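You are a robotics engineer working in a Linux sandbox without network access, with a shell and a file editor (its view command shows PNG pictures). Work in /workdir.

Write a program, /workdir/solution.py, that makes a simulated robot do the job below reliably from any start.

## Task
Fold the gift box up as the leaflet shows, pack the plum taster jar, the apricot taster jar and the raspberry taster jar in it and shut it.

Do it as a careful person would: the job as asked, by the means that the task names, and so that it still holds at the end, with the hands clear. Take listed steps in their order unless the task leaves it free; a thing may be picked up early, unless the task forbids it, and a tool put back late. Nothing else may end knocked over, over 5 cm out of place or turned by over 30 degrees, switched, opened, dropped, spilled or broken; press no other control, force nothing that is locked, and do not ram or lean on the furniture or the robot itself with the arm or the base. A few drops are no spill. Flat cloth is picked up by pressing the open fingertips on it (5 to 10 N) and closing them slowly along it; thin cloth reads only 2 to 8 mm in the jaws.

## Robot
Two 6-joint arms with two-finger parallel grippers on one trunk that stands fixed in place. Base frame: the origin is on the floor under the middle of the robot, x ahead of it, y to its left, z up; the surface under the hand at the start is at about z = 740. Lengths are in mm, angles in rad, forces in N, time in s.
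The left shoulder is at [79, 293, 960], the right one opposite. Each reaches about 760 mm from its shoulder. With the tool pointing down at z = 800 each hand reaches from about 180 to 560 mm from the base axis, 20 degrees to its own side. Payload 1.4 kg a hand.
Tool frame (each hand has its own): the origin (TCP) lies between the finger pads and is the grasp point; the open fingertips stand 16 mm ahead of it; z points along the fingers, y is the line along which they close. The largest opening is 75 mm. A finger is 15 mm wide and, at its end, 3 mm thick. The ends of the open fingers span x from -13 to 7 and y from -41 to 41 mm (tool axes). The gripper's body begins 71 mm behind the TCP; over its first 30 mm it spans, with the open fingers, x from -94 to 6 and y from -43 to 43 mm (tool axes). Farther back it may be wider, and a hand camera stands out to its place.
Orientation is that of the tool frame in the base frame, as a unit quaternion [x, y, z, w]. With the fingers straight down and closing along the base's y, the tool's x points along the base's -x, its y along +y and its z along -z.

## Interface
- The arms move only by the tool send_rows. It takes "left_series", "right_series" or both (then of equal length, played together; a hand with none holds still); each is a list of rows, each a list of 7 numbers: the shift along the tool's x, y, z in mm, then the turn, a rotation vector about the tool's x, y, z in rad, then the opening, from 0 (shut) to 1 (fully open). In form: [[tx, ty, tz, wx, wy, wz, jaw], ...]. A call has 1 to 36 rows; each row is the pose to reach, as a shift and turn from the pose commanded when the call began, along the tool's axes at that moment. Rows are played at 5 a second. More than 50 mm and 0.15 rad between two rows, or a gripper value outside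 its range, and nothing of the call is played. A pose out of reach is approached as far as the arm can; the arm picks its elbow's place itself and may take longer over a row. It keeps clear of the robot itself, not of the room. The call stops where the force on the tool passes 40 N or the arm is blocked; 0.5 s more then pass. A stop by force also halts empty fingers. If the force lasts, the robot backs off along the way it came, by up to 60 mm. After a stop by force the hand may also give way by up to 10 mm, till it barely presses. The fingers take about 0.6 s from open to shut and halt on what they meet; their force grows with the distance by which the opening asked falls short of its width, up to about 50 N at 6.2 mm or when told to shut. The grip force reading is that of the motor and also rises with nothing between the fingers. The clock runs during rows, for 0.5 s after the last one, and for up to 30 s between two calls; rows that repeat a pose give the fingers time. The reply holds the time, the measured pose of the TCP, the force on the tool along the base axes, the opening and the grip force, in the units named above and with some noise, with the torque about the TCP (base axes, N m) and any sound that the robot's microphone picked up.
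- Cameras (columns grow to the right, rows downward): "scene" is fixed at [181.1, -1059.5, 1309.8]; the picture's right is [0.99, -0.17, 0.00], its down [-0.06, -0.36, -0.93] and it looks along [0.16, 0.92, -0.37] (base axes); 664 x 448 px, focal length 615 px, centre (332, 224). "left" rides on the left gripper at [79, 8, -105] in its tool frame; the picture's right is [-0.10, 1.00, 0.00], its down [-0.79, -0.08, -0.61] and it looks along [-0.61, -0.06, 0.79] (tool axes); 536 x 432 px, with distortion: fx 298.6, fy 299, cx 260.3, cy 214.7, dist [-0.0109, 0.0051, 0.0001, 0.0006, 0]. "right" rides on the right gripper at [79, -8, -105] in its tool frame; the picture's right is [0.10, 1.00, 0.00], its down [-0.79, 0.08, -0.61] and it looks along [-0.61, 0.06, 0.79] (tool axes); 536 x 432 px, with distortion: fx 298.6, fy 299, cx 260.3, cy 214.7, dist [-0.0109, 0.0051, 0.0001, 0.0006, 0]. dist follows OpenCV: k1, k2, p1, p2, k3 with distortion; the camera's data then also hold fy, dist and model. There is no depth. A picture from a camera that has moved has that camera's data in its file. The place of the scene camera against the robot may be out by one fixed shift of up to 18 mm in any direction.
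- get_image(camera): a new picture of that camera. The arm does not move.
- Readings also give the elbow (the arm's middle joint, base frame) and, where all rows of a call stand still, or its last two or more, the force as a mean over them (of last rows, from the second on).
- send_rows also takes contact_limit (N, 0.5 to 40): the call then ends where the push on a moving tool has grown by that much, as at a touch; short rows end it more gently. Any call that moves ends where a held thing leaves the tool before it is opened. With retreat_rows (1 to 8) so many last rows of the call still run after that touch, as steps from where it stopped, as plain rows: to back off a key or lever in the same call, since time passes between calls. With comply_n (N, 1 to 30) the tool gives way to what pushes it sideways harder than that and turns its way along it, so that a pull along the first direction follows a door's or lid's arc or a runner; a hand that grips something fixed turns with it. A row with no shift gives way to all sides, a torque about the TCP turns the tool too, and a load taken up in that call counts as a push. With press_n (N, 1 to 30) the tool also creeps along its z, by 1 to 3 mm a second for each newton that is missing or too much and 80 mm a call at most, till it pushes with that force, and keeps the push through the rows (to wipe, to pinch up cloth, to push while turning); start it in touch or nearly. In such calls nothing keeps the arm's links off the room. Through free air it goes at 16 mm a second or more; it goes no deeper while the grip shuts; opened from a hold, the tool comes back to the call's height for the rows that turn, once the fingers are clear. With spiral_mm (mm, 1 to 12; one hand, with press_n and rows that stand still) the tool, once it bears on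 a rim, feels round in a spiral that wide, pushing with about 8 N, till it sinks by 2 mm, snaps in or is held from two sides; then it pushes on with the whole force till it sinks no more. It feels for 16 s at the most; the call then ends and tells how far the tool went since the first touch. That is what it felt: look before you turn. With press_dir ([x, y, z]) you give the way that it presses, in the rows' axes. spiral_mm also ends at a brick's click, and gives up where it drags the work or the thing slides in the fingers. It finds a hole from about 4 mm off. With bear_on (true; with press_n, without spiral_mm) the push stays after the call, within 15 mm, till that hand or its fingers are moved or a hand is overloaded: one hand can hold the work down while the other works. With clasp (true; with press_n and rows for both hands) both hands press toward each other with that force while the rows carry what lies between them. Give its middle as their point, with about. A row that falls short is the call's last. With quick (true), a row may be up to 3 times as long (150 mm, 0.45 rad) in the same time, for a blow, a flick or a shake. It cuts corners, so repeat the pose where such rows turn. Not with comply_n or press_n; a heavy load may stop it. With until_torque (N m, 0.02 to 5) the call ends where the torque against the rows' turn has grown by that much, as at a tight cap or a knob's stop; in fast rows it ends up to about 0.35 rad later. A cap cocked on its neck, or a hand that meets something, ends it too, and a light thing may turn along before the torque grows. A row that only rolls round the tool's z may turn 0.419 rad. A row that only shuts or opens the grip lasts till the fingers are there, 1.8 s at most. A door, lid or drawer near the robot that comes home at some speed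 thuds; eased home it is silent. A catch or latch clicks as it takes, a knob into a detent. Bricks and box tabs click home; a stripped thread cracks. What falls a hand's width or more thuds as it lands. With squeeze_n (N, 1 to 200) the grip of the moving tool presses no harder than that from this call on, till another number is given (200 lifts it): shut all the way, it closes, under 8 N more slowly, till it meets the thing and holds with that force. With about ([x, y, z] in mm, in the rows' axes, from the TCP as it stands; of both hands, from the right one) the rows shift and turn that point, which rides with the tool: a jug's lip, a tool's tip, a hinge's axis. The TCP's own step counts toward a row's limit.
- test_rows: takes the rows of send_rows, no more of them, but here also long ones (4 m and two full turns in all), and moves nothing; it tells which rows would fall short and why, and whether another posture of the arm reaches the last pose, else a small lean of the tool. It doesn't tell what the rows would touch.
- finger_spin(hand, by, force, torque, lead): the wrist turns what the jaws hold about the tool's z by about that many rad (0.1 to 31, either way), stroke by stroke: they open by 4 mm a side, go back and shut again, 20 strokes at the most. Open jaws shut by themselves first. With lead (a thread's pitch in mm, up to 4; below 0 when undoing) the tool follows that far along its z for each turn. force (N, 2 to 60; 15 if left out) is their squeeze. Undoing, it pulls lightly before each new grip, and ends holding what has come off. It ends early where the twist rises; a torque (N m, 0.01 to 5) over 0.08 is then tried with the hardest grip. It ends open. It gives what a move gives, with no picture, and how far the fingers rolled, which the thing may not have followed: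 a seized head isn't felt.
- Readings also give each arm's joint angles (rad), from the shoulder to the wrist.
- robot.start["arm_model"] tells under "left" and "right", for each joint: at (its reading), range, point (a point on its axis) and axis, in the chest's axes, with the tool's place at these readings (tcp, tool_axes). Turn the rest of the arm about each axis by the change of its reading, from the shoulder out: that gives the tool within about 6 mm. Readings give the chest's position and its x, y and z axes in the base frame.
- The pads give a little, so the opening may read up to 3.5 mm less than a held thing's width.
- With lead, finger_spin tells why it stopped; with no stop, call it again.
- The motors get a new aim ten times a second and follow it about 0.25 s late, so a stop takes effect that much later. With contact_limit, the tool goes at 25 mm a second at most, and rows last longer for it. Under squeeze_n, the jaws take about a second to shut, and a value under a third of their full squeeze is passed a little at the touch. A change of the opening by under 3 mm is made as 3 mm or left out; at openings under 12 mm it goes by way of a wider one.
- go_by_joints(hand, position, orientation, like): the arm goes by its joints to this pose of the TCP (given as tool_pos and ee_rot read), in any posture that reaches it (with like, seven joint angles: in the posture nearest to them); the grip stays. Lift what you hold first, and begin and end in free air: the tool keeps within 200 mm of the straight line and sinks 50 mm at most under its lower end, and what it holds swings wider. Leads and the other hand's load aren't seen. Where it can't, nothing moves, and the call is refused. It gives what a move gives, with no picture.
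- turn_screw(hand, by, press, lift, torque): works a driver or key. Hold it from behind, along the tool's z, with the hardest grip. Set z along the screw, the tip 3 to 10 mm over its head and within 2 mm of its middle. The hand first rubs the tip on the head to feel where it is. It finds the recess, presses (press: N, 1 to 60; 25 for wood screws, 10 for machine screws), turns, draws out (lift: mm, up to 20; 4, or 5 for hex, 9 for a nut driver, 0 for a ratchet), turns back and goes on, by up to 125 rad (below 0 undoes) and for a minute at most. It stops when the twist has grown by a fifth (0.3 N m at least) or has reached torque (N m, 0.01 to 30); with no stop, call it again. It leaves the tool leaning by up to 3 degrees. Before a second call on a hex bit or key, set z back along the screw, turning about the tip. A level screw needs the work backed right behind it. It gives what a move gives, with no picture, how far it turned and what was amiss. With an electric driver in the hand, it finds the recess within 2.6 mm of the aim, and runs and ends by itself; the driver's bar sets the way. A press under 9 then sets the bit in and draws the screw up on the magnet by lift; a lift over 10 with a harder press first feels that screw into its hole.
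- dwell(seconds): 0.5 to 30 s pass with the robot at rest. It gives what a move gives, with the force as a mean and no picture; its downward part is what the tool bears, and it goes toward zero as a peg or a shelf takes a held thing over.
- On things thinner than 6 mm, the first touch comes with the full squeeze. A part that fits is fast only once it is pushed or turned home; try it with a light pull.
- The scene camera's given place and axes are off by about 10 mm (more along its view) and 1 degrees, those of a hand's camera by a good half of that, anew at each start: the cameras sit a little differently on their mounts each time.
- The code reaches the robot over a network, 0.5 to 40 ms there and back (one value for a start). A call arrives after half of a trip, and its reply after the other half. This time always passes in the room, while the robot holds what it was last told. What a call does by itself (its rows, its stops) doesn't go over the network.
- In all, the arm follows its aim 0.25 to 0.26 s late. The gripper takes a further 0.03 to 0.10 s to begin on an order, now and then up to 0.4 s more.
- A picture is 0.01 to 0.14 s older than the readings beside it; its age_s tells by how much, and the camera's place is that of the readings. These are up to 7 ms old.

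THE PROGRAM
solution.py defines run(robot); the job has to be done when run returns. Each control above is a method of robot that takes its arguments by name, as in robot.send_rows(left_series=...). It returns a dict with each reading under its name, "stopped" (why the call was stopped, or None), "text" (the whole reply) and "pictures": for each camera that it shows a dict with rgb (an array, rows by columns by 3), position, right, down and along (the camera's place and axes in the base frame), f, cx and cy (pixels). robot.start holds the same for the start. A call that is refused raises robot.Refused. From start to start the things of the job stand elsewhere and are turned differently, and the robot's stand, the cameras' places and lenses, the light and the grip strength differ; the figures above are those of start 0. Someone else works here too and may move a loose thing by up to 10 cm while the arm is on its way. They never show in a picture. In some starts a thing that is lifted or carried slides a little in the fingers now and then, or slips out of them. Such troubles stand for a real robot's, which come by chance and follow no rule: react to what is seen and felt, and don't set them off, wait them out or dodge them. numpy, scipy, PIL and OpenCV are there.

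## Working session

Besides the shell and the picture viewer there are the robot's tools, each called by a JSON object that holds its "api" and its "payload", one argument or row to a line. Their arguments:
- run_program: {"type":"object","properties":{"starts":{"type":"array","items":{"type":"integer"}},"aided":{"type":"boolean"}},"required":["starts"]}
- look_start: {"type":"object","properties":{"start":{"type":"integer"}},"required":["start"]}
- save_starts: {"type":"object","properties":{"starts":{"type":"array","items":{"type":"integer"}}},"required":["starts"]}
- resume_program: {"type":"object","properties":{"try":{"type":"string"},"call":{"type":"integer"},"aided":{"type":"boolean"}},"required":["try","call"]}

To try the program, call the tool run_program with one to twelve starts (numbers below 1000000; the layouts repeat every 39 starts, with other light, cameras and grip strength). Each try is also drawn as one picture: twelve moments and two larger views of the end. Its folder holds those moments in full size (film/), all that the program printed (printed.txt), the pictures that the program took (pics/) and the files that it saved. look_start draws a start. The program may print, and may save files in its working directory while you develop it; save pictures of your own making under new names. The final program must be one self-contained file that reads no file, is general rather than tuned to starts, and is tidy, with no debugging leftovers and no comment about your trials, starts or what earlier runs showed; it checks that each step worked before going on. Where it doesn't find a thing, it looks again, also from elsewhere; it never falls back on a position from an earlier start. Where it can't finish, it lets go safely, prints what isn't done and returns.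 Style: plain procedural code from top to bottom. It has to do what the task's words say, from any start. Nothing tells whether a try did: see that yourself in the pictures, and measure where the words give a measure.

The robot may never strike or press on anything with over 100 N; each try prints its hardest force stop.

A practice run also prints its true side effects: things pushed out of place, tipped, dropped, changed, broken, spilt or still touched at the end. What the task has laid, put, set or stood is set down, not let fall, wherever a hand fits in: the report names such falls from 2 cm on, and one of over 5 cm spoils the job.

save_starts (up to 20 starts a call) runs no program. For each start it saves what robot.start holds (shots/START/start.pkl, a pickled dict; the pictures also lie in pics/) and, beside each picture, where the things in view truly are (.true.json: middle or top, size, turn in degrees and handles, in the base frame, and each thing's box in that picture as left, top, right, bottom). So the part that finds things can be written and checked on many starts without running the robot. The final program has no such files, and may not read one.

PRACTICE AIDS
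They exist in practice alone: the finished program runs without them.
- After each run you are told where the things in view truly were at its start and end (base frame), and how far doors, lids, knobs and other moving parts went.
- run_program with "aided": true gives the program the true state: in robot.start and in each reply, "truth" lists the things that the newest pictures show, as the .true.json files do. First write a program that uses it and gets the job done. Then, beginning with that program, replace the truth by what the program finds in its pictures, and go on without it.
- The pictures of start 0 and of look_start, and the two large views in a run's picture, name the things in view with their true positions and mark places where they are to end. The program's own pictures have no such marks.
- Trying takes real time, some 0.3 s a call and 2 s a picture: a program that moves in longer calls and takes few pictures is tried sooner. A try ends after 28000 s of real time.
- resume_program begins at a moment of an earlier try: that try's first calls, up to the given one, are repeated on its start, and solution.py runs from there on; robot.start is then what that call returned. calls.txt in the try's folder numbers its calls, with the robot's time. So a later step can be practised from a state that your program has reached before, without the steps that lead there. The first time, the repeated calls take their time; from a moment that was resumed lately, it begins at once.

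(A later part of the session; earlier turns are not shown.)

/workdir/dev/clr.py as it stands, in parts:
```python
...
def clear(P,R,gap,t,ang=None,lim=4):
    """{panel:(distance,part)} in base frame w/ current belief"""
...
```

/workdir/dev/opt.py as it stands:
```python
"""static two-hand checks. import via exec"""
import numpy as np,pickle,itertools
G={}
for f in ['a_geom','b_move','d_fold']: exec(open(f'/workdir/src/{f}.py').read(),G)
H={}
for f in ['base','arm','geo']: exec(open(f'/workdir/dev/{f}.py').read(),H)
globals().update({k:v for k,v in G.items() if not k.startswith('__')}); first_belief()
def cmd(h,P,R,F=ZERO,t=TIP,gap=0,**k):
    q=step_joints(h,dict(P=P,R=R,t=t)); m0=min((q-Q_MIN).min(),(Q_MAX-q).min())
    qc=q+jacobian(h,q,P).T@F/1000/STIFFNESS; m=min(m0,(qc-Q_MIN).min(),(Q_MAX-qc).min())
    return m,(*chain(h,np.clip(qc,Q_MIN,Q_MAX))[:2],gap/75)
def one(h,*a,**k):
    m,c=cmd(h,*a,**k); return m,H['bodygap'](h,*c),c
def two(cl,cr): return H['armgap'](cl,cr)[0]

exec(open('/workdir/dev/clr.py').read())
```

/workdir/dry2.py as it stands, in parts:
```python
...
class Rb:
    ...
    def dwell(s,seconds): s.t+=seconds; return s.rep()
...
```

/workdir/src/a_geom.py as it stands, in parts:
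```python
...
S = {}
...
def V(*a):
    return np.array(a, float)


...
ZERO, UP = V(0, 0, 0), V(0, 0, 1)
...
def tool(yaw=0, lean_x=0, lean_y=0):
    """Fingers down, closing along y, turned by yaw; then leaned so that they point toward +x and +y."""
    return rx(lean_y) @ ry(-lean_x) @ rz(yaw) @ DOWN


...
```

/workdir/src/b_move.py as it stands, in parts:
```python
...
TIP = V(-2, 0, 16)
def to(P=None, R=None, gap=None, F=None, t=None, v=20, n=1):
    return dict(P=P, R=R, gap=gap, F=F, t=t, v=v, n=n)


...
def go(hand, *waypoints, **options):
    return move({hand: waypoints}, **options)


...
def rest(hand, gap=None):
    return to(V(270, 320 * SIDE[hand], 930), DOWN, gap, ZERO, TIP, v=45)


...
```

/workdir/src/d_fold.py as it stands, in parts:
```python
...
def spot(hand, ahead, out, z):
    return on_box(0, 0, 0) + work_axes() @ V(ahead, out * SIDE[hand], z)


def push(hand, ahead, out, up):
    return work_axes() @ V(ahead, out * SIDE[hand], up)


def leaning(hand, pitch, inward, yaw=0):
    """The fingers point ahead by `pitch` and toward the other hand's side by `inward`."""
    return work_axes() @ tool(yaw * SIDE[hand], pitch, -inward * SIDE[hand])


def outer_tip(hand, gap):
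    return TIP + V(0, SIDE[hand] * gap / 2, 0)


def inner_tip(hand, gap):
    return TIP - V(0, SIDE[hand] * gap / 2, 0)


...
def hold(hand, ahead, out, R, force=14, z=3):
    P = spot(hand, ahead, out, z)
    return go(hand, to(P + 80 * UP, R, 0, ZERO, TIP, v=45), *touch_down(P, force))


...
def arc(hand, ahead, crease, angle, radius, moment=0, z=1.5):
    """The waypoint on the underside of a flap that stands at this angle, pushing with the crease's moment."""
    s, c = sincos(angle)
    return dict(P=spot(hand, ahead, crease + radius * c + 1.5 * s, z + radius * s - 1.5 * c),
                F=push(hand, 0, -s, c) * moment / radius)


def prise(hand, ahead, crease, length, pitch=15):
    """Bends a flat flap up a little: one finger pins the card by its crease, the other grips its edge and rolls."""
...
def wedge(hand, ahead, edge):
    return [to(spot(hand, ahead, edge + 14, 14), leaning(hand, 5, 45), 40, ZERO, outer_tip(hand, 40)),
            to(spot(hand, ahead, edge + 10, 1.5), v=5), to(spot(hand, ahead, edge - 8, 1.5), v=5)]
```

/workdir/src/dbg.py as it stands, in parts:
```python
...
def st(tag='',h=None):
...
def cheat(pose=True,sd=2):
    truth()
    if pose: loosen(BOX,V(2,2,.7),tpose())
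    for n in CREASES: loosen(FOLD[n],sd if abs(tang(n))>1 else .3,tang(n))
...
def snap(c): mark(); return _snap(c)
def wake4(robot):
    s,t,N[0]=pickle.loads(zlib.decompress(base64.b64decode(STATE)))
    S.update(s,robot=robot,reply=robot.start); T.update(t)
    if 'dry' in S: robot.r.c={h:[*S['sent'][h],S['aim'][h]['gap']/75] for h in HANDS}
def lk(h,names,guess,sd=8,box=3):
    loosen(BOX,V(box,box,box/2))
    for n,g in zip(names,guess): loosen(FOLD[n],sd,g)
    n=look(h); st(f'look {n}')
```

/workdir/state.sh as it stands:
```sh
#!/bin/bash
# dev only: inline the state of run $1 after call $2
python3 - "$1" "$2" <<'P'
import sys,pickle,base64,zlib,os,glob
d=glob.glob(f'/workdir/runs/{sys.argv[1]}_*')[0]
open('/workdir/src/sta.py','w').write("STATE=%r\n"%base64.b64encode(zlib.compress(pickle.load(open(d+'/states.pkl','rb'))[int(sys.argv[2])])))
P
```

{"api": "resume_program", "payload": {
  "try": "033_start10",
  "call": 78,
  "aided": true
}}

```text
start 10: the program ran to its end; ended at 224 s after 30 calls; force stops 0; side effects: none; picture: runs/035_start10/film.png
truly, at the start (base frame, mm): gift box middle [369.0, -13.0, 741.0], turned -93.0 degrees; plum taster jar middle [291.0, 211.0, 758.0], turned 40.0 degrees; gift box inside top [373.0, -13.0, 743.0], turned -93.0 degrees; apricot taster jar middle [475.0, 266.0, 758.0], turned 54.0 degrees; raspberry taster jar middle [398.0, -356.0, 758.0], turned 122.0 degrees; gift box right wall top middle [360.0, -169.0, 741.0], turned to 0.0 degrees (shut 90.0, open 0.0); gift box right inner wall middle [358.0, -199.0, 741.0], turned to 0.0 degrees (shut 90.0, open 0.0); gift box left inner wall middle [381.0, 174.0, 741.0], turned to 0.0 degrees (shut 90.0, open 0.0); gift box right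 outer wall middle [362.0, -138.0, 741.0], turned to -0.0 degrees (shut 90.0, open 0.0); gift box left wall top middle [379.0, 144.0, 741.0], turned to 0.0 degrees (shut 90.0, open 0.0); gift box left outer wall middle [377.0, 113.0, 741.0], turned to -0.0 degrees (shut 90.0, open 0.0); gift box right front ear middle [282.0, -126.0, 741.0], turned to -0.0 degrees (shut 90.0, open 0.0); gift box left front ear middle [297.0, 111.0, 741.0], turned to -0.0 degrees (shut 90.0, open 0.0); gift box right back ear middle [442.0, -136.0, 741.0], turned to 0.0 degrees (shut 90.0, open 0.0); gift box left back ear middle [457.0, 101.0, 741.0], turned to 0.0 degrees (shut 90.0, open 0.0); gift box right lid wing middle [525.0, -129.0, 741.0], turned to 0.0 degrees (shut 90.0, open 0.0)
truly, at the end (base frame, mm): gift box middle [400.0, -15.0, 741.0], turned -90.0 degrees; plum taster jar middle [340.0, 496.0, 758.0], turned 40.0 degrees; gift box inside top [404.0, -15.0, 743.0], turned -90.0 degrees; apricot taster jar middle [341.0, 400.0, 758.0], turned 54.0 degrees; raspberry taster jar middle [398.0, -356.0, 758.0], turned 122.0 degrees; gift box right inner wall middle [401.0, -202.0, 743.0], turned to -0.0 degrees (shut 90.0, open 0.0); gift box left inner wall middle [398.0, 172.0, 742.0], turned to 0.0 degrees (shut 90.0, open 0.0); gift box right front ear middle [357.0, -113.0, 775.0], turned to 83.4 degrees (shut 90.0, open 0.0); gift box right wall top middle [401.0, -172.0, 742.0], turned to 0.6 degrees (shut 90.0, open 0.0); gift box left wall top middle [398.0, 142.0, 742.0], turned to 0.0 degrees (shut 90.0, open 0.0); gift box left front ear middle [355.0, 85.0, 775.0], turned to 75.2 degrees (shut 90.0, open 0.0); gift box right outer wall middle [401.0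, -141.0, 742.0], turned to 0.6 degrees (shut 90.0, open 0.0); gift box left outer wall middle [399.0, 111.0, 742.0], turned to 0.0 degrees (shut 90.0, open 0.0); gift box right back ear middle [448.0, -117.0, 775.0], turned to 70.9 degrees (shut 90.0, open 0.0); gift box right lid wing middle [509.0, -121.0, 835.0], turned to 0.2 degrees (shut 90.0, open 0.0); gift box left back ear middle [447.0, 89.0, 775.0], turned to 69.3 degrees (shut 90.0, open 0.0)
truly, parts that move: gift box right wall top turns from 90 (shut) to 0 (open) degrees: 0 at the start, 0 to 0.6 on the way, 0.6 at the end; gift box right inner wall turns from 90 (shut) to 0 (open) degrees: 0 at the start, 0 to 0 on the way, -0 at the end; gift box left inner wall turns from 90 (shut) to 0 (open) degrees: 0 at the start, 0 to 0 on the way, 0 at the end; gift box right outer wall turns from 90 (shut) to 0 (open) degrees: -0 at the start, -0 to 2.3 on the way, 0.6 at the end; gift box left wall top turns from 90 (shut) to 0 (open) degrees: 0 at the start, 0 to 0 on the way, 0 at the end; gift box left outer wall turns from 90 (shut) to 0 (open) degrees: -0 at the start, -0 to 0.1 on the way, 0 at the end; gift box right front ear turns from 90 (shut) to 0 (open) degrees: -0 at the start, -0.7 to 161.4 on the way, 83.4 at the end; gift box left front ear turns from 90 (shut) to 0 (open) degrees: -0 at the start, -0.7 to 146.4 on the way, 75.2 at the end
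5. -89.] t2 de[-11.8 -42.3  84.1] front=88(76) back=66(69) tuck?16(10) ro=2
#83 look 97 box[399. -15. -90.] t0 de[-0.7  2.8  0.5] front=74 back=66 tuck=16(10)
#85 look 111 box[399. -15. -90.] t0 de[-0.2  3.3  0.3] front?74 back?66 tuck?16(10)
#86 look 150 box[399. -15. -90.] t0 de[-2.1  1.2  0.6] front?74 back?66 tuck?16(10)
#87 hold tip[ 50.7 -15.2  -1.1] err[ 0.7 -7.2 -1.1] rot[-1.3 -0.2 -0.1] op0.0 box[399. -15. -90.] t0 de[-2.1  1.2  0.6] front=74 back=66 tuck?16(10)
#88 by tip[-132.2  -85.5   20.3] err[ 0.8 -1.6  0.5] rot[-0.2 -0.1  0.1] op0.0 box[400. -15. -90.] t0 de[-3.1  1.2  0.6] front=74 back=66 tuck?16(10)
#89 150 tip[-66.  -43.3  32. ] err[-0.4 -6.4 -1.6] rot[-1.5  0.1 -0.3] op0.0 box[400. -15. -90.] t0 de[-3.1  1.2  0.6] front=64(74) back=66 tuck?16(10) lfe=146(-0)
#91 look 142 box[400. -15. -90.] t0 de[-4.   4.6  0.2] front=64(72) back=66 tuck?16(10) lfe=75
#92 by tip[-132.7   84.    16. ] err[ 0.3 -2.   0. ] rot[-0.1 -0.   0. ] op0.0 box[400. -15. -90.] t0 de[-4.   4.6  0.2] front=64(72) back=66 tuck?16(10) lfe=75
#93 150 tip[-66.2  44.9  37.1] err[-0.5  3.9  1.5] rot[ 1.  -0.1 -0.1] op0.0 box[400. -15. -90.] t0 de[-4.   4.6  0.2] front=64(72) back=59(66) tuck?16(10) lfe=75 lbe=136(0)
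#95 look 120 box[400. -15. -90.] t0 de[-3.2 12.2 -0.3] front=64(71) back=59(66) tuck?16(10) lfe=75 lbe=69(75)
#98 hold tip[-52.1 -11.6   1. ] err[-2.1 -3.6  1. ] rot[-0.5  0.4  0. ] op0.0 box[400. -15. -90.] t0 de[-3.2 12.2 -0.3] front=64(71) back=59(66) tuck?16(10) lfe=75 lbe=69(75)
#99 by tip[132.4 -87.   17. ] err[-0.6 -2.3 -1.3] rot[-0.1 -0.2  0.1] op0.0 box[400. -15. -90.] t0 de[-3.2 12.2 -0.3] front=64(71) back=59(66) tuck?16(10) lfe=75 lbe=69(75)
#100 150 tip[ 65.3 -46.5  30.9] err[-0.4 -8.1 -3.6] rot[-1.5  0.2  0.3] op0.0 box[400. -15. -90.] t0 de[-3.2 12.2 -0.3] front=66(71) back=59(66) tuck?16(10) lfe=75 lbe=69(75) rfe=161(-0)
#102 look 86 box[400. -15. -90.] t0 de[-4.7  2.9  1.2] front=66(70) back=59(66) tuck?16(10) lfe=75 lbe=69(75) rfe=83(72)
#103 by tip[133.   86.7  15.8] err[-0.   0.7  0.1] rot[ 0.1 -0.2  0.1] op0.0 box[400. -15. -90.] t0 de[-4.7  2.9  1.2] front=66(70) back=59(66) tuck?16(10) lfe=75 lbe=69(75) rfe?83(72)
#104 150 tip[65.3 46.  37.5] err[-0.3  4.8  1.9] rot[ 1.2 -0.1 -0.1] op0.0 box[400. -15. -90.] t0 de[-4.7  2.9  1.2] front=66(70) back=60(66) tuck?16(10) lfe=75 lbe=69(75) rfe=83(72) rbe=140(-0)
#106 look 103 box[400. -15. -90.] t0 de[-3.9  1.6  1.1] front=66(69) back=60(66) tuck?16(10) lfe=75 lbe=69(75) rfe=83(70) rbe?140(75)
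```

```bash
cd /workdir
cat > src/x6.py <<'E'
def job(robot):
    wake4(robot); F='right'; x=26
    W=lambda a,r,M:to(**arc(F,x,54,a,r,M),R=leaning(F,max(-8,5-a/8),min(54,45+a/8),min(30,a/4)),gap=20,t=outer_tip(F,20))
    def back(): go(F,to(F=ZERO),*[W(a,42,0) for a in range(140,59,-16)],to(n=3)); st('back',F)
    robot.dwell(seconds=25); st('dwelt'); back()
    for M in (400,700):
        go(F,*[W(a,42,195) for a in range(80,141,10)],W(150,42,M),W(160,42,M),to(n=3)); st(f'M{M}',F); print(S['reply']['right_wrist_force']); back()
E
./state.sh 033 73; ./mk2 d_fold dbg sta x6
```

```text
(no output)
```

{"api": "resume_program", "payload": {
  "try": "033_start10",
  "call": 73,
  "aided": true
}}

```text
start 10: the program ran to its end; ended at 189 s after 6 calls; force stops 0; side effects: gift box is still touched; gift box front is still touched; picture: runs/036_start10/film.png
truly, at the start (base frame, mm): gift box middle [369.0, -13.0, 741.0], turned -93.0 degrees; plum taster jar middle [291.0, 211.0, 758.0], turned 40.0 degrees; gift box inside top [373.0, -13.0, 743.0], turned -93.0 degrees; apricot taster jar middle [475.0, 266.0, 758.0], turned 54.0 degrees; raspberry taster jar middle [398.0, -356.0, 758.0], turned 122.0 degrees; gift box right wall top middle [360.0, -169.0, 741.0], turned to 0.0 degrees (shut 90.0, open 0.0); gift box right inner wall middle [358.0, -199.0, 741.0], turned to 0.0 degrees (shut 90.0, open 0.0); gift box left inner wall middle [381.0, 174.0, 741.0], turned to 0.0 degrees (shut 90.0, open 0.0); gift box right outer wall middle [362.0, -138.0, 741.0], turned to -0.0 degrees (shut 90.0, open 0.0); gift box left wall top middle [379.0, 144.0, 741.0], turned to 0.0 degrees (shut 90.0, open 0.0); gift box left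 outer wall middle [377.0, 113.0, 741.0], turned to -0.0 degrees (shut 90.0, open 0.0); gift box right front ear middle [282.0, -126.0, 741.0], turned to -0.0 degrees (shut 90.0, open 0.0); gift box left front ear middle [297.0, 111.0, 741.0], turned to -0.0 degrees (shut 90.0, open 0.0); gift box right back ear middle [442.0, -136.0, 741.0], turned to 0.0 degrees (shut 90.0, open 0.0); gift box left back ear middle [457.0, 101.0, 741.0], turned to 0.0 degrees (shut 90.0, open 0.0); gift box right lid wing middle [525.0, -129.0, 741.0], turned to 0.0 degrees (shut 90.0, open 0.0)
truly, at the end (base frame, mm): gift box middle [387.0, -58.0, 741.0], turned -4.0 degrees; gift box inside top [388.0, -54.0, 743.0], turned -4.0 degrees; raspberry taster jar middle [398.0, -356.0, 758.0], turned 122.0 degrees; gift box front wall middle [383.0, -119.0, 768.0], turned to 73.9 degrees (shut 90.0, open 0.0); gift box back wall middle [392.0, 6.0, 767.0], turned to 69.2 degrees (shut 90.0, open 0.0); gift box left outer wall middle [262.0, -49.0, 742.0], turned to 0.1 degrees (shut 90.0, open 0.0); gift box left back ear middle [274.0, 14.0, 766.0], turned to -0.8 degrees (shut 90.0, open 0.0); gift box right front ear middle [500.0, -132.0, 765.0], turned to -11.1 degrees (shut 90.0, open 0.0); gift box left front ear middle [265.0, -115.0, 765.0], turned to -11.1 degrees (shut 90.0, open 0.0); gift box left wall top middle [231.0, -47.0, 742.0], turned to 0.0 degrees (shut 90.0, open 0.0); gift box lid middle [394.0, 34.0, 842.0], turned to 0.4 degrees (shut 90.0, open 0.0); gift box left lid wing middle [287.0, 42.0, 843.0], turned to 0.2 degrees (shut 90.0, open 0.0); gift box right outer wall middle [513.0, -67.0, 742.0], turned to 0.0 degrees (shut 90.0, open 0.0); gift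 box left inner wall middle [201.0, -44.0, 742.0], turned to 0.0 degrees (shut 90.0, open 0.0); gift box right wall top middle [544.0, -69.0, 742.0], turned to 0.6 degrees (shut 90.0, open 0.0); gift box right back ear middle [510.0, -3.0, 766.0], turned to -0.8 degrees (shut 90.0, open 0.0)
truly, parts that move: gift box right wall top turns from 90 (shut) to 0 (open) degrees: 0 at the start, 0 to 0.6 on the way, 0.6 at the end; gift box right inner wall turns from 90 (shut) to 0 (open) degrees: 0 at the start, 0 to 0 on the way, -0 at the end; gift box left inner wall turns from 90 (shut) to 0 (open) degrees: 0 at the start, 0 to 0 on the way, 0 at the end; gift box right outer wall turns from 90 (shut) to 0 (open) degrees: -0 at the start, -0 to 0.2 on the way, 0 at the end; gift box left wall top turns from 90 (shut) to 0 (open) degrees: 0 at the start, 0 to 0 on the way, 0 at the end; gift box left outer wall turns from 90 (shut) to 0 (open) degrees: -0 at the start, -0 to 0.1 on the way, 0.1 at the end; gift box right front ear turns from 90 (shut) to 0 (open) degrees: -0 at the start, -28.8 to 0.1 on the way, -11.1 at the end; gift box left front ear turns from 90 (shut) to 0 (open) degrees: -0 at the start, -28.8 to 0.1 on the way, -11.1 at the end
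#74 dwelt box[387. -58.  -4.] t0 de[ 1.3 -0.3 -0.1] front=141(10) back=69 tuck?16(10) lfe=-13(0) rfe=-13(0)
#75 back tip[ 25.8 -76.1  37.2] err[-0.2  0.2  0.1] rot[ 0.7 -0.1  0.1] op19.0 box[387. -58.  -4.] t0 de[ 1.3 -0.3 -0.1] front=72(10) back=69 tuck?16(10)
#76 M400 tip[ 22.8 -16.9  24.5] err[-3.2 -1.8  7.2] rot[ 0.2  1.9 -0.4] op18.5 box[387. -58.  -4.] t0 de[ 1.3 -0.3 -0.1] front=143(10) back=69 tuck?16(10) lfe=-17(0) rfe=-17(0)
[-2.3, -5.5, 13.2]
#77 back tip[ 25.5 -74.9  37.7] err[-0.5  1.4  0.6] rot[0.5 0.4 0.1] op19.0 box[387. -58.  -4.] t0 de[ 1.3 -0.3 -0.1] front=73(10) back=69 tuck?16(10) lfe=-4(0) rfe=-4(0)
#78 M700 tip[ 23.4 -14.9  20.5] err[-2.6  0.2  3.2] rot[ 0.2  1.3 -0.1] op20.4 box[387. -58.  -4.] t0 de[ 1.3 -0.3 -0.1] front=148(10) back=69 tuck?16(10) lfe=-29(0) rfe=-29(0)
[0.1, -6.3, 17.3]
#79 back tip[ 25.6 -76.9  38.2] err[-0.4 -0.6  1.1] rot[0.3 0.2 0. ] op21.2 box[387. -58.  -4.] t0 de[ 1.3 -0.3 -0.1] front=74(10) back=69 tuck?16(10) lfe=-11(0) rfe=-11(0)
```

```bash
cd /workdir
cat > src/x7.py <<'E'
def job(robot):
    wake4(robot); cheat(); h='left'; o='right'
    prise(h,0,160,53.2,15); lk(h,['left top','left inner'],[3,8],5)
    hold(o,-8,50,leaning(o,22,20),18); st('hold',o)
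    go(h,*wedge(h,0,212)); st('under',h)
    go(h,*[to(**arc(h,0,98.3,a,r,110),v=30) for a,r in ((3,106),(8,105),(15,104),(24,103),(34,102),(45,101))]); st('45',h)
    go(h,*[to(**arc(h,0,98.3,a,100,110),v=30) for a in (56,67,78,90,97)]); st('97',h); snap('scene')
    go(h,to(F=ZERO),*[to(**arc(h,0,98.3,a,r),v=40) for a,r in ((80,102),(60,104),(48,110),(45,150))],to(spot(h,0,250,70),leaning(h,10,55),0,t=TIP,v=35)); lk(h,['left outer','left top','left inner'],[40,3,8])
E
./state.sh 035 108; ./mk2 d_fold dbg sta x7 && python3 dry2.py 10 -c
```

```text
  touch [('job', 738), ('prise', 614)] l lo:tip- lt:tip-
  touch [('job', 738), ('prise', 615)] l lo:tip- lt:tip- li:tip+,tip-
  touch [('job', 738), ('prise', 617)] l li:tip-
  touch [('job', 739), ('hold', 592)] r rfe:fing- base:tip+,tip-
  touch [('job', 740)] l li:tip+
  touch [('job', 741)] l li:tip+
time 26
```

{"api": "resume_program", "payload": {
  "try": "035_start10",
  "call": 108,
  "aided": true
}}

```text
start 10: the program ran to its end; ended at 251 s after 15 calls; force stops 0; side effects: gift box is still touched; picture: runs/037_start10/film.png
truly, at the start (base frame, mm): gift box middle [369.0, -13.0, 741.0], turned -93.0 degrees; plum taster jar middle [291.0, 211.0, 758.0], turned 40.0 degrees; gift box inside top [373.0, -13.0, 743.0], turned -93.0 degrees; apricot taster jar middle [475.0, 266.0, 758.0], turned 54.0 degrees; raspberry taster jar middle [398.0, -356.0, 758.0], turned 122.0 degrees; gift box right wall top middle [360.0, -169.0, 741.0], turned to 0.0 degrees (shut 90.0, open 0.0); gift box right inner wall middle [358.0, -199.0, 741.0], turned to 0.0 degrees (shut 90.0, open 0.0); gift box left inner wall middle [381.0, 174.0, 741.0], turned to 0.0 degrees (shut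 90.0, open 0.0); gift box right outer wall middle [362.0, -138.0, 741.0], turned to -0.0 degrees (shut 90.0, open 0.0); gift box left wall top middle [379.0, 144.0, 741.0], turned to 0.0 degrees (shut 90.0, open 0.0); gift box left outer wall middle [377.0, 113.0, 741.0], turned to -0.0 degrees (shut 90.0, open 0.0); gift box right front ear middle [282.0, -126.0, 741.0], turned to -0.0 degrees (shut 90.0, open 0.0); gift box left front ear middle [297.0, 111.0, 741.0], turned to -0.0 degrees (shut 90.0, open 0.0); gift box right back ear middle [442.0, -136.0, 741.0], turned to 0.0 degrees (shut 90.0, open 0.0); gift box left back ear middle [457.0, 101.0, 741.0], turned to 0.0 degrees (shut 90.0, open 0.0); gift box right lid wing middle [525.0, -129.0, 741.0], turned to 0.0 degrees (shut 90.0, open 0.0)
truly, at the end (base frame, mm): gift box middle [398.0, -12.0, 741.0], turned -90.0 degrees; plum taster jar middle [340.0, 496.0, 758.0], turned 40.0 degrees; apricot taster jar middle [341.0, 400.0, 758.0], turned 54.0 degrees; raspberry taster jar middle [398.0, -356.0, 758.0], turned 122.0 degrees; gift box right front ear middle [353.0, -109.0, 775.0], turned to 83.3 degrees (shut 90.0, open 0.0); gift box right outer wall middle [397.0, -138.0, 742.0], turned to 0.4 degrees (shut 90.0, open 0.0); gift box front wall middle [332.0, -12.0, 766.0], turned to 64.1 degrees (shut 90.0, open 0.0); gift box right back ear middle [445.0, -115.0, 775.0], turned to 70.7 degrees (shut 90.0, open 0.0); gift box back wall middle [466.0, -13.0, 766.0], turned to 60.3 degrees (shut 90.0, open 0.0); gift box left inner wall middle [399.0, 151.0, 802.0], turned to 5.9 degrees (shut 90.0, open 0.0); gift box right wall top middle [397.0, -169.0, 742.0], turned to 0.6 degrees (shut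 90.0, open 0.0); gift box left wall top middle [399.0, 130.0, 780.0], turned to 1.4 degrees (shut 90.0, open 0.0); gift box right inner wall middle [397.0, -199.0, 742.0], turned to -0.0 degrees (shut 90.0, open 0.0); gift box right lid wing middle [505.0, -120.0, 836.0], turned to 0.2 degrees (shut 90.0, open 0.0); gift box lid middle [505.0, -13.0, 835.0], turned to 0.2 degrees (shut 90.0, open 0.0); gift box left outer wall middle [399.0, 107.0, 760.0], turned to 40.8 degrees (shut 90.0, open 0.0)
truly, parts that move: gift box right wall top turns from 90 (shut) to 0 (open) degrees: 0 at the start, 0 to 0.6 on the way, 0.6 at the end; gift box right inner wall turns from 90 (shut) to 0 (open) degrees: 0 at the start, 0 to 0 on the way, -0 at the end; gift box left inner wall turns from 90 (shut) to 0 (open) degrees: 0 at the start, 0 to 19.8 on the way, 5.9 at the end; gift box right outer wall turns from 90 (shut) to 0 (open) degrees: -0 at the start, -0 to 2.3 on the way, 0.4 at the end; gift box left wall top turns from 90 (shut) to 0 (open) degrees: 0 at the start, 0 to 13.6 on the way, 1.4 at the end; gift box left outer wall turns from 90 (shut) to 0 (open) degrees: -0 at the start, -0.1 to 87.2 on the way, 40.8 at the end; gift box right front ear turns from 90 (shut) to 0 (open) degrees: -0 at the start, -0.7 to 161.4 on the way, 83.3 at the end; gift box left front ear turns from 90 (shut) to 0 (open) degrees: -0 at the start, -0.7 to 146.4 on the way, 88.1 at the end
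#111 down tip[-156.3   -5.1   -1. ] err[-4.3 -5.1 -1. ] rot[-0.8  2.7 -0.3] op71.6 box[400. -15. -90.] t0 de[-0.7  1.  -0.1] front=66 back=60 tuck=16 lfe=75 lbe=69 rfe?83 rbe?71
#112 shut tip[-158.5   -5.1   -0.9] err[-6.5 -5.1 -0.9] rot[-1.1  2.6 -0.3] op60.0 box[400. -10. -90.] t0 de[-0.7 -4.  -0.1] front=66 back=60 tuck=16 lfe=75 lbe=69 rfe?83 rbe?71
#113 rolled tip[-155.1   -1.8    0.3] err[-3.1 -1.8  0.3] rot[-1.4 -0.7  0.8] op54.9 box[400. -11. -90.] t0 de[-0.7 -3.  -0.1] front=64 back=60 tuck=16 lfe=75 lbe=84(69) lt=14(0) li=20(0) rfe=83 rbe?71
#116 look 122 box[397. -13. -90.] t0 de[ 0.1  2.2 -0.6] front=64 back=60 tuck=16 lfe=75 lbe=69 li=3 rfe?83 rbe?71
#117 hold tip[ 51.4 -16.2  -3.3] err[ 1.4 -8.2 -3.3] rot[-1.7 -0.3 -0.2] op0.0 box[398. -12. -90.] t0 de[-0.9  1.2 -0.6] front=64 back=60 tuck?16 lfe?75 lbe=69 li=3 rfe=83 rbe=71
#118 under tip[-207.7    1.5    2.3] err[-3.7  1.5  0.8] rot[-0.1  0.2  0.5] op40.0 box[398. -12. -90.] t0 de[-0.9  1.2 -0.6] front=64 back=60 tuck?16 lfe=75 lbe=69 li=4 rfe=83 rbe=71
#119 45 tip[-170.6   -0.1   72.1] err[ 0.2 -0.1  0.2] rot[-0.3 -0.1  0.1] op40.0 box[398. -12. -90.] t0 de[-0.9  1.2 -0.6] front=64 back=60 tuck?16 lfe=75 lbe=69 lo=34(-0) lt=10(-1) li=14(4) rfe=83 rbe=71
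#120 97 tip[-86.5   1.9 104.4] err[1.1 1.9 3.5] rot[ 0.3 -0.5 -0.4] op40.0 box[398. -12. -90.] t0 de[-0.9  1.2 -0.6] front=64 back=60 tuck?16 lfe=88(75) lbe=88(69) lo=87(-0) lt=9(-1) li=12(4) rfe=83 rbe=71
#123 look 11 box[398. -12. -90.] t0 de[-0.6  1.3 -0.4] front=64 back=60 tuck?16 lfe?88(75) lbe?88(69) lo?87(40) li=6 rfe=83 rbe=71
```

```bash
cd /workdir && cat > src/x8.py <<'E'
def job(robot):
    wake4(robot); h='left'; o='right'; pitch=22
    A=lambda x,z,gap,lean,fx=0,fz=0,**k:to(spot(h,-3,x,z),leaning(h,pitch,lean),gap,push(h,0,fx,fz),inner_tip(h,gap),**k)
    go(h,A(185,40,0,58,v=30),A(172,50,0,58)); st('near',h)
    go(h,A(160,70,0,52,-.7,.7),A(143,88,0,45,-.9,.5),A(122,98,20,35,-1,.2),A(100,101,45,22,-1.2,0)); st('90',h); snap('scene')
    go(h,A(82,99,47,18,-2,-.5),A(67,92,47,14,-2,-1.2),A(57,78,47,8,-1.5,-2)); st('a',h); snap('scene')
    go(h,A(54,62,48,4,-.5,-2.5),A(55,46,47,2,.5,-2.5)); st('b',h); snap('scene'); snap(o)
    go(h,A(62,32,40,0,1,-2),A(74,22,28,0,0,-1)); st('c',h); snap('scene'); snap(o); snap(h)
    go(h,A(84,18,18,0),A(90,18,11,0),to(n=2),squeeze_n=25); st('d',h); snap('scene')
    go(h,to(spot(h,-3,95,18),gap=0,t=TIP),to(n=4),squeeze_n=25); st('e',h); snap('scene'); snap(o)
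E
./state.sh 037 123; ./mk2 d_fold dbg sta x8 && python3 dry2.py 10 -c
```

```text
   !! [('job', 739), ('f', 644)] {'right body': 14.65} 
  touch [('job', 740)] l li:fing+,fing-,tip+
   !! [('job', 740), ('f', 644)] {'right body': 14.65} 
   !! [('job', 741), ('f', 644)] {'right body': 14.65} 
   !! [('job', 742), ('f', 644)] {'right body': 14.65} 
  touch [('job', 743)] l lfe:tip+
   !! [('job', 743), ('f', 644)] {'right body': 14.65} 
  touch [('job', 744)] l lfe:tip+
   !! [('job', 744), ('f', 644)] {'right body': 14.65} 
  touch [('job', 745)] l lfe:fing+
   !! [('job', 745), ('f', 644)] {'right body': 14.65} 
time 9
```

{"api": "resume_program", "payload": {
  "try": "037_start10",
  "call": 123,
  "aided": true
}}

```text
start 10: the program ran to its end; ended at 261 s after 17 calls; force stops 0; side effects: gift box is still touched; gift box left side is still touched; gift box left inner is still touched; picture: runs/038_start10/film.png
truly, at the start (base frame, mm): gift box middle [369.0, -13.0, 741.0], turned -93.0 degrees; plum taster jar middle [291.0, 211.0, 758.0], turned 40.0 degrees; gift box inside top [373.0, -13.0, 743.0], turned -93.0 degrees; apricot taster jar middle [475.0, 266.0, 758.0], turned 54.0 degrees; raspberry taster jar middle [398.0, -356.0, 758.0], turned 122.0 degrees; gift box right wall top middle [360.0, -169.0, 741.0], turned to 0.0 degrees (shut 90.0, open 0.0); gift box right inner wall middle [358.0, -199.0, 741.0], turned to 0.0 degrees (shut 90.0, open 0.0); gift box left inner wall middle [381.0, 174.0, 741.0], turned to 0.0 degrees (shut 90.0, open 0.0); gift box right outer wall middle [362.0, -138.0, 741.0], turned to -0.0 degrees (shut 90.0, open 0.0); gift box left wall top middle [379.0, 144.0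, 741.0], turned to 0.0 degrees (shut 90.0, open 0.0); gift box left outer wall middle [377.0, 113.0, 741.0], turned to -0.0 degrees (shut 90.0, open 0.0); gift box right front ear middle [282.0, -126.0, 741.0], turned to -0.0 degrees (shut 90.0, open 0.0); gift box left front ear middle [297.0, 111.0, 741.0], turned to -0.0 degrees (shut 90.0, open 0.0); gift box right back ear middle [442.0, -136.0, 741.0], turned to 0.0 degrees (shut 90.0, open 0.0); gift box left back ear middle [457.0, 101.0, 741.0], turned to 0.0 degrees (shut 90.0, open 0.0); gift box right lid wing middle [525.0, -129.0, 741.0], turned to 0.0 degrees (shut 90.0, open 0.0)
truly, at the end (base frame, mm): gift box middle [398.0, -12.0, 741.0], turned -90.0 degrees; plum taster jar middle [340.0, 496.0, 758.0], turned 40.0 degrees; gift box inside top [402.0, -12.0, 743.0], turned -90.0 degrees; apricot taster jar middle [341.0, 400.0, 758.0], turned 54.0 degrees; raspberry taster jar middle [398.0, -356.0, 758.0], turned 122.0 degrees; gift box left wall top middle [399.0, 75.0, 799.0], turned to 14.0 degrees (shut 90.0, open 0.0); gift box left inner wall middle [399.0, 49.0, 792.0], turned to 88.2 degrees (shut 90.0, open 0.0); gift box left outer wall middle [399.0, 81.0, 769.0], turned to 100.1 degrees (shut 90.0, open 0.0); gift box left front ear middle [352.0, 73.0, 774.0], turned to 116.1 degrees (shut 90.0, open 0.0); gift box right front ear middle [353.0, -109.0, 775.0], turned to 83.3 degrees (shut 90.0, open 0.0); gift box left back ear middle [447.0, 74.0, 775.0], turned to 110.1 degrees (shut 90.0, open 0.0); gift box right outer wall middle [397.0, -138.0, 742.0], turned to 0.4 degrees (shut 90.0, open 0.0); gift box front wall middle [332.0, -12.0, 766.0], turned to 63.1 degrees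 (shut 90.0, open 0.0); gift box right back ear middle [445.0, -115.0, 775.0], turned to 70.7 degrees (shut 90.0, open 0.0); gift box back wall middle [466.0, -13.0, 766.0], turned to 60.6 degrees (shut 90.0, open 0.0); gift box right wall top middle [397.0, -169.0, 742.0], turned to 0.6 degrees (shut 90.0, open 0.0)
truly, parts that move: gift box right wall top turns from 90 (shut) to 0 (open) degrees: 0 at the start, 0 to 0.6 on the way, 0.6 at the end; gift box right inner wall turns from 90 (shut) to 0 (open) degrees: 0 at the start, 0 to 0 on the way, -0 at the end; gift box left inner wall turns from 90 (shut) to 0 (open) degrees: 0 at the start, 0 to 88.2 on the way, 88.2 at the end; gift box right outer wall turns from 90 (shut) to 0 (open) degrees: -0 at the start, -0 to 0.6 on the way, 0.4 at the end; gift box left wall top turns from 90 (shut) to 0 (open) degrees: 0 at the start, 0 to 50 on the way, 14 at the end; gift box left outer wall turns from 90 (shut) to 0 (open) degrees: -0 at the start, -0.1 to 100.9 on the way, 100.1 at the end; gift box right front ear turns from 90 (shut) to 0 (open) degrees: -0 at the start, -0 to 83.4 on the way, 83.3 at the end; gift box left front ear turns from 90 (shut) to 0 (open) degrees: -0 at the start, -0 to 118.2 on the way, 116.1 at the end
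#124 near tip[-172.6   -4.9   51.2] err[-0.6 -1.9  1.2] rot[-0.2 -0.  -0. ] op0.0 box[398. -12. -90.] t0 de[-0.6  1.3 -0.4] front=64 back=60 tuck?16 lfe=75 lbe=69 lo=41 li=6 rfe=83 rbe=71
#125 90 tip[-96.9  -2.2 104.5] err[3.1 0.8 3.5] rot[ 0.5 -0.6 -0.2] op45.4 box[398. -12. -90.] t0 de[-0.6  1.3 -0.4] front=64 back=60 tuck?16 lfe=88(75) lbe=88(69) lo=87(40) lt=6 li=9 rfe=83 rbe=71
#127 a tip[-49.9  -2.3  81.2] err[7.1 0.7 3.2] rot[ 0.4 -1.3 -0.5] op45.4 box[398. -12. -90.] t0 de[-0.6  1.3 -0.4] front=64 back=60 tuck?16 lfe=111(75) lbe=109(69) lo=99(40) lt=35(3) li=20(8) rfe=83 rbe=71
#129 b tip[-48.7  -1.1  54.4] err[6.3 1.9 8.4] rot[ 0.3 -1.6 -0.4] op48.5 box[398. -12. -90.] t0 de[-0.6  1.3 -0.4] front=64 back=61 tuck?16 lfe=112(75) lbe=110(69) lo=98(40) lt=50(3) li=43(8) rfe=83 rbe=71
#132 c tip[-62.1  -0.2  51.8] err[11.9  2.8 29.8] rot[ 0.8 -2.9 -0.5] op30.9 box[398. -12. -90.] t0 de[-0.6  1.3 -0.4] front=63 back=61 tuck?16 lfe=118(75) lbe=112(69) lo=101(40) lt=22(3) li=78(8) rfe=83 rbe=71
#136 d tip[-72.4   0.2  51.8] err[17.6  3.2 33.8] rot[ 1.  -4.  -0.7] op28.7 box[398. -12. -90.] t0 de[-0.6  1.3 -0.4] front=63 back=60 tuck?16 lfe=117(75) lbe=111(69) lo=100(40) lt=15(3) li=86(8) rfe=83 rbe=71
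#138 e tip[-78.1   0.2  51.4] err[16.9  3.2 33.4] rot[ 0.9 -4.  -0.8] op28.6 box[398. -12. -90.] t0 de[-0.6  1.3 -0.4] front=63 back=61 tuck?16 lfe=116(75) lbe=110(69) lo=100(40) lt=14(3) li=88(8) rfe=83 rbe=71
```

```bash
cd /workdir && cat > mont.py <<'E'
"""montage of a run's pics: mont.py RUN name[:x0,y0,x1,y1] ... (name = suffix match or index)"""
import sys,glob,cv2,numpy as np
d=glob.glob(f'/workdir/runs/{sys.argv[1]}_*')[0]; ims=[]; H=int(sys.argv[2])
for a in sys.argv[3:]:
    n,*c=a.split(':'); fs=sorted(glob.glob(d+'/pics/*.png')); f=fs[int(n)] if n.lstrip('-').isdigit() else glob.glob(d+'/'+n)[0]
    im=cv2.imread(f)
    if c: x0,y0,x1,y1=map(int,c[0].split(',')); im=im[y0:y1,x0:x1]
    im=cv2.resize(im,None,fx=H/im.shape[0],fy=H/im.shape[0],interpolation=cv2.INTER_CUBIC)[:H]
    ims.append(np.clip(255*(im/255.)**.7,0,255).astype(np.uint8))
rows=[[]]
for im in ims:
    if sum(i.shape[1] for i in rows[-1])+im.shape[1]>1400: rows.append([])
    rows[-1].append(im)
rows=[np.hstack(r) for r in rows]; W=max(r.shape[1] for r in rows)
cv2.imwrite('/tmp/a.jpg',np.vstack([np.pad(r,((0,0),(0,W-r.shape[1]),(0,0))) for r in rows]))
E
ls runs/038_start10/pics/*.png | xargs -n1 basename | tr '\n' ' '; python3 mont.py 038 400 -5 -4 -1
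```

```text
162_left.png 165_scene.png 167_scene.png 169_scene.png 170_right.png 172_scene.png 173_right.png 174_left.png 176_scene.png 178_scene.png 179_right.png 
```

View /tmp/a.jpg

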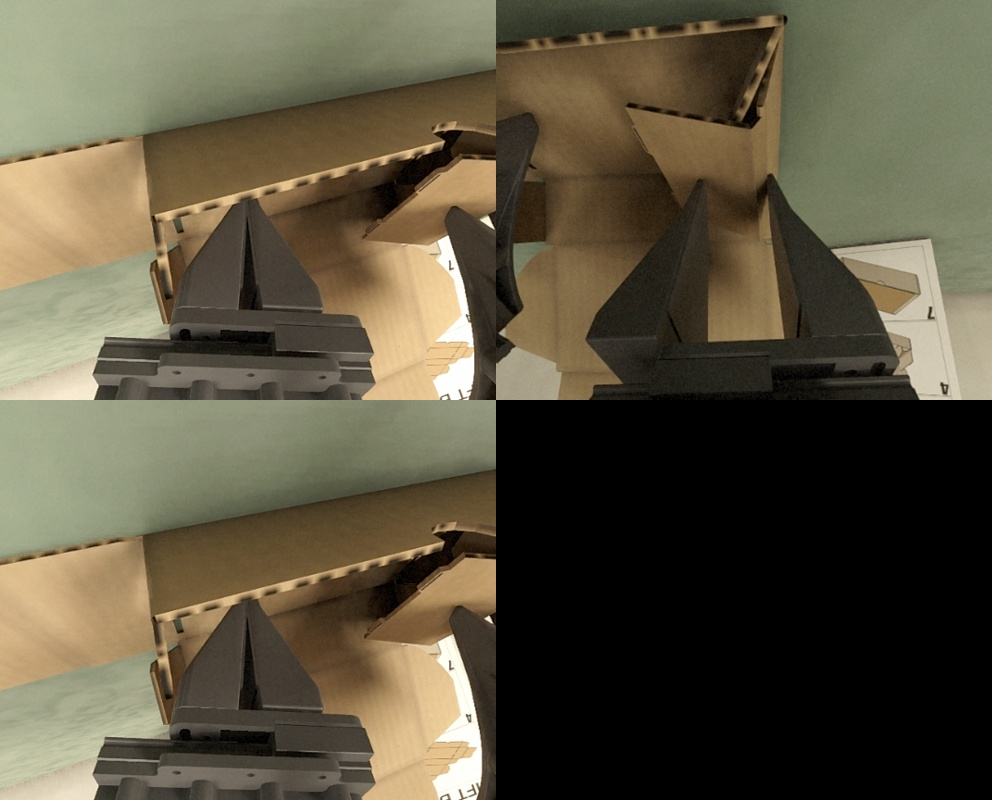

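```bash
cd /workdir
cat > src/x6.py <<'E'
def job(robot):
    wake4(robot); F,B='right','left'; x=26
    g=20
    P=lambda a,f,lean,r=44:to(arc(F,x,54,a,r)['P'],leaning(F,8,lean),g,push(F,0,0,-f),outer_tip(F,g))
    go(F,to(F=push(F,0,-1,-7)))
    go(B,to(F=ZERO),to(spot(B,-39,0,130),leaning(B,22,6,-21),v=30),to(spot(B,-30,0,235),leaning(B,32,0,-10),v=40),to(V(330,280,1000),tool(0,20),v=45),rest(B)); st('alone',F)
    go(F,P(145,8,10)); st('upright',F); snap('scene')
    for a,f in ((152,16),(160,22),(168,28),(175,33)):
        go(F,P(a,f,10),to(n=2)); st(f'f{f}',F); print(S['reply']['right_wrist_force'])
    snap('scene')
    go(F,P(150,4,20),*[to(**arc(F,x,54,a,44),R=leaning(F,8,30)) for a in range(140,99,-20)],to(spot(F,x,75,70)),to(spot(F,x,110,110))); snap(F); st('free',F)
E
./state.sh 033 73; ./mk2 d_fold dbg sta x6; python3 dry2.py 10
```

```text
[0.3, -0.1, 0.2]
[0.3, -0.1, 0.2]
[0.3, -0.1, 0.2]
[0.3, -0.1, 0.2]
time 18
```

{"api": "resume_program", "payload": {
  "try": "033_start10",
  "call": 73,
  "aided": true
}}

```text
start 10: the program ran to its end; ended at 164 s after 11 calls; force stops 0; side effects: none; picture: runs/039_start10/film.png
truly, at the start (base frame, mm): gift box middle [369.0, -13.0, 741.0], turned -93.0 degrees; plum taster jar middle [291.0, 211.0, 758.0], turned 40.0 degrees; gift box inside top [373.0, -13.0, 743.0], turned -93.0 degrees; apricot taster jar middle [475.0, 266.0, 758.0], turned 54.0 degrees; raspberry taster jar middle [398.0, -356.0, 758.0], turned 122.0 degrees; gift box right wall top middle [360.0, -169.0, 741.0], turned to 0.0 degrees (shut 90.0, open 0.0); gift box right inner wall middle [358.0, -199.0, 741.0], turned to 0.0 degrees (shut 90.0, open 0.0); gift box left inner wall middle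 [381.0, 174.0, 741.0], turned to 0.0 degrees (shut 90.0, open 0.0); gift box right outer wall middle [362.0, -138.0, 741.0], turned to -0.0 degrees (shut 90.0, open 0.0); gift box left wall top middle [379.0, 144.0, 741.0], turned to 0.0 degrees (shut 90.0, open 0.0); gift box left outer wall middle [377.0, 113.0, 741.0], turned to -0.0 degrees (shut 90.0, open 0.0); gift box right front ear middle [282.0, -126.0, 741.0], turned to -0.0 degrees (shut 90.0, open 0.0); gift box left front ear middle [297.0, 111.0, 741.0], turned to -0.0 degrees (shut 90.0, open 0.0); gift box right back ear middle [442.0, -136.0, 741.0], turned to 0.0 degrees (shut 90.0, open 0.0); gift box left back ear middle [457.0, 101.0, 741.0], turned to 0.0 degrees (shut 90.0, open 0.0); gift box right lid wing middle [525.0, -129.0, 741.0], turned to 0.0 degrees (shut 90.0, open 0.0)
truly, at the end (base frame, mm): gift box middle [388.0, -55.0, 741.0], turned -5.0 degrees; gift box inside top [388.0, -51.0, 743.0], turned -5.0 degrees; raspberry taster jar middle [398.0, -356.0, 758.0], turned 122.0 degrees; gift box front wall middle [383.0, -111.0, 769.0], turned to 85.2 degrees (shut 90.0, open 0.0); gift box right front ear middle [500.0, -127.0, 767.0], turned to -10.5 degrees (shut 90.0, open 0.0); gift box left front ear middle [265.0, -105.0, 767.0], turned to -10.5 degrees (shut 90.0, open 0.0); gift box right outer wall middle [513.0, -67.0, 742.0], turned to 0.2 degrees (shut 90.0, open 0.0); gift box back wall middle [394.0, 9.0, 767.0], turned to 67.7 degrees (shut 90.0, open 0.0); gift box lid middle [397.0, 39.0, 841.0], turned to 0.4 degrees (shut 90.0, open 0.0); gift box right wall top middle [544.0, -70.0, 742.0], turned to 0.5 degrees (shut 90.0, open 0.0); gift box left outer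 wall middle [263.0, -44.0, 742.0], turned to 0.2 degrees (shut 90.0, open 0.0); gift box right back ear middle [512.0, -2.0, 766.0], turned to -0.8 degrees (shut 90.0, open 0.0); gift box right lid wing middle [503.0, 29.0, 842.0], turned to 0.2 degrees (shut 90.0, open 0.0); gift box right inner wall middle [574.0, -73.0, 742.0], turned to -0.0 degrees (shut 90.0, open 0.0); gift box left wall top middle [232.0, -41.0, 742.0], turned to 0.0 degrees (shut 90.0, open 0.0); gift box tuck flap middle [399.0, 61.0, 913.0], turned to 15.5 degrees (shut 90.0, open 0.0)
truly, parts that move: gift box right wall top turns from 90 (shut) to 0 (open) degrees: 0 at the start, 0 to 0.6 on the way, 0.5 at the end; gift box right inner wall turns from 90 (shut) to 0 (open) degrees: 0 at the start, 0 to 0 on the way, -0 at the end; gift box left inner wall turns from 90 (shut) to 0 (open) degrees: 0 at the start, 0 to 0 on the way, 0 at the end; gift box right outer wall turns from 90 (shut) to 0 (open) degrees: -0 at the start, -0 to 0.3 on the way, 0.2 at the end; gift box left wall top turns from 90 (shut) to 0 (open) degrees: 0 at the start, 0 to 0 on the way, 0 at the end; gift box left outer wall turns from 90 (shut) to 0 (open) degrees: -0 at the start, -0 to 0.3 on the way, 0.2 at the end; gift box right front ear turns from 90 (shut) to 0 (open) degrees: -0 at the start, -25.2 to -0 on the way, -10.5 at the end; gift box left front ear turns from 90 (shut) to 0 (open) degrees: -0 at the start, -25.2 to -0 on the way, -10.5 at the end
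#75 alone tip[ 25.2 -18.7  22.9] err[-0.8 -3.6  5.6] rot[ 0.3  2.1 -0.8] op18.5 box[387. -58.  -4.] t0 de[ 1.3 -0.3 -0.1] front=144(10) back=69 tuck?16(10) lfe=-15(0) rfe=-15(0)
#76 upright tip[ 22.7 -23.6  23.6] err[-3.3 -4.8 -4.3] rot[-1.1  1.1 -0.3] op19.0 box[387. -57.  -4.] t0 de[ 1.3 -1.3 -0.1] front=141(10) back=68 tuck?16(10) lfe=-13(0) rfe=-13(0)
#78 f16 tip[ 21.  -22.6  19.3] err[-5.  -6.7 -4.2] rot[-1.3  1.7 -0.2] op19.0 box[387. -57.  -4.] t0 de[ 1.3 -1.3 -0.1] front=143(10) back=68 tuck?16(10) lfe=-14(0) rfe=-14(0)
[-0.3, -1.5, 16.5]
#79 f22 tip[ 18.6 -21.7  15.2] err[-7.4 -8.5 -2.7] rot[-1.7  2.2 -0.3] op19.4 box[387. -57.  -4.] t0 de[ 1.3 -1.3 -0.1] front=146(10) back=68 tuck?16(10) lfe=-19(0) rfe=-19(0)
[1.0, -2.3, 24.3]
#80 f28 tip[ 15.4 -22.2   8.3] err[-10.6 -10.9  -3.9] rot[-2.1  3.1 -0.2] op19.6 box[387. -57.  -4.] t0 de[ 1.3 -1.3 -0.1] front=148(10) back=68 tuck?16(10) lfe=-25(0) rfe=-25(0)
[2.2, -0.6, 30.2]
#81    ! tip[ 23.3 -18.2  21.3] err[0. 0. 0.] rot[0. 0. 0.] op19.2 box[389. -53.  -5.] t0 de[-0.7 -5.3  0.9] front=144(10) back=68 tuck?16(10) lfe=-23(0) rfe=-23(0) STOP stopped in row 4 (right hand): the arm was blocked (hand on 
#81 f33 tip[ 23.3 -18.2  21.3] err[0. 0. 0.] rot[0. 0. 0.] op19.2 box[389. -53.  -5.] t0 de[-0.7 -5.3  0.9] front=144(10) back=68 tuck?16(10) lfe=-23(0) rfe=-23(0) STOP stopped in row 4 (right hand): the arm was blocked (hand on 
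[-0.6, -2.9, 6.8]
#84 free tip[  19.9 -110.7   95.1] err[ -6.1  -0.7 -14.9] rot[-1.6  2.   0.3] op19.0 box[388. -55.  -5.] t0 de[ 0.3 -3.3  0.9] front=85(10) back=68 tuck=16(10) lfe=-10(0) rfe=-10(0)
```

```bash
cd /workdir
cat > /tmp/o.py <<'E'
exec(open('/workdir/dev/opt.py').read())
S['x'][:3]=390,-55,0
rng=np.random.default_rng(1)
def cost(v,show=0):
    ah,out,pi,inw,yaw,x,pp,pl,py=v; B,F='left','right'
    R=leaning(B,pi,inw,yaw); m,bg,cb=one(B,spot(B,ah,out,0),R,F=-23*UP)
    c=[m*100,bg]
    for z in (0,40,80,120):
        o=clear(spot(B,ah,out,z+3)-R[:,2]*0,R,0,TIP,dict(back=84,tuck=16,front=138 if z==0 else 10),lim=99); c+=[min(d*(2 if n=='front' else 1) for n,(d,p) in o.items() if n in('lid','tuck','back','front') or 'wing' in n)*(1.5 if z<50 else 9)]
    for a in (100,138):
        w=arc(F,x,54,a,44,195); Rp=leaning(F,pp,pl,py); m,bg,cf=one(F,w['P'],Rp,F=w['F'],t=outer_tip(F,20),gap=20); c+=[m*100,bg,two(cb,cf)*.7]
    if show: print(np.round(c))
    return min(c)-max(0,abs(ah-x)-65)*.5
lo=np.array([-60,-5,0,-20,-60,-60,-15,45,-30]);hi=np.array([70,15,30,20,60,60,25,60,30])
for tr in range(6):
    v=np.clip(np.array([[-39,9,16,6,-21,26,-8,54,25],[43,10,5,8,-15,-15,20,60,19],[7,12,1,5,-15,-47,25,51,-17]][tr%3],float),lo,hi); b=cost(v)
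    for i in range(900):
        u=np.clip(v+(hi-lo)*rng.normal(size=9)*.12*(rng.random(9)<.4),lo,hi); c=cost(u)
        if c>b: v,b=u,c
    print(round(b,1),np.round(v)); cost(v,1)
E
python3 /tmp/o.py
```

```text
15.6 [-37.   9.  17.  -1. -17.  27. -15.  52.  30.]
[ 88.  32.  16.  23. 113.  90.  51. 215.  22.  61. 208.  18.]
14.2 [ 32.   8.   3.   1.  -1. -15.  18.  60.  12.]
[ 19. 132.  14.  21.  87.  76.  61.  79.  34.  63.  76.  25.]
16.0 [  9.   7.   0.   0. -14. -41.  24.  51. -30.]
[ 17. 126.  16.  22.  98.  85.  39.  51.  22.  42.  42.  18.]
14.7 [-39.   7.  16.   1. -20.  26.  -5.  55.  30.]
[ 89.  34.  15.  16.  94.  80.  55. 187.  16.  58. 181.  17.]
18.3 [  5.   8.   1.  -1.   0. -26.  25.  58.  25.]
[ 30. 114.  18.  25. 112.  98.  45.  63.  27.  47.  62.  18.]
15.6 [  3.   5.   1.   1.  -9. -60.  21.  52. -17.]
[ 32. 114.  16.  22.  94.  86.  37.  29.  26.  39.  22.  17.]
```

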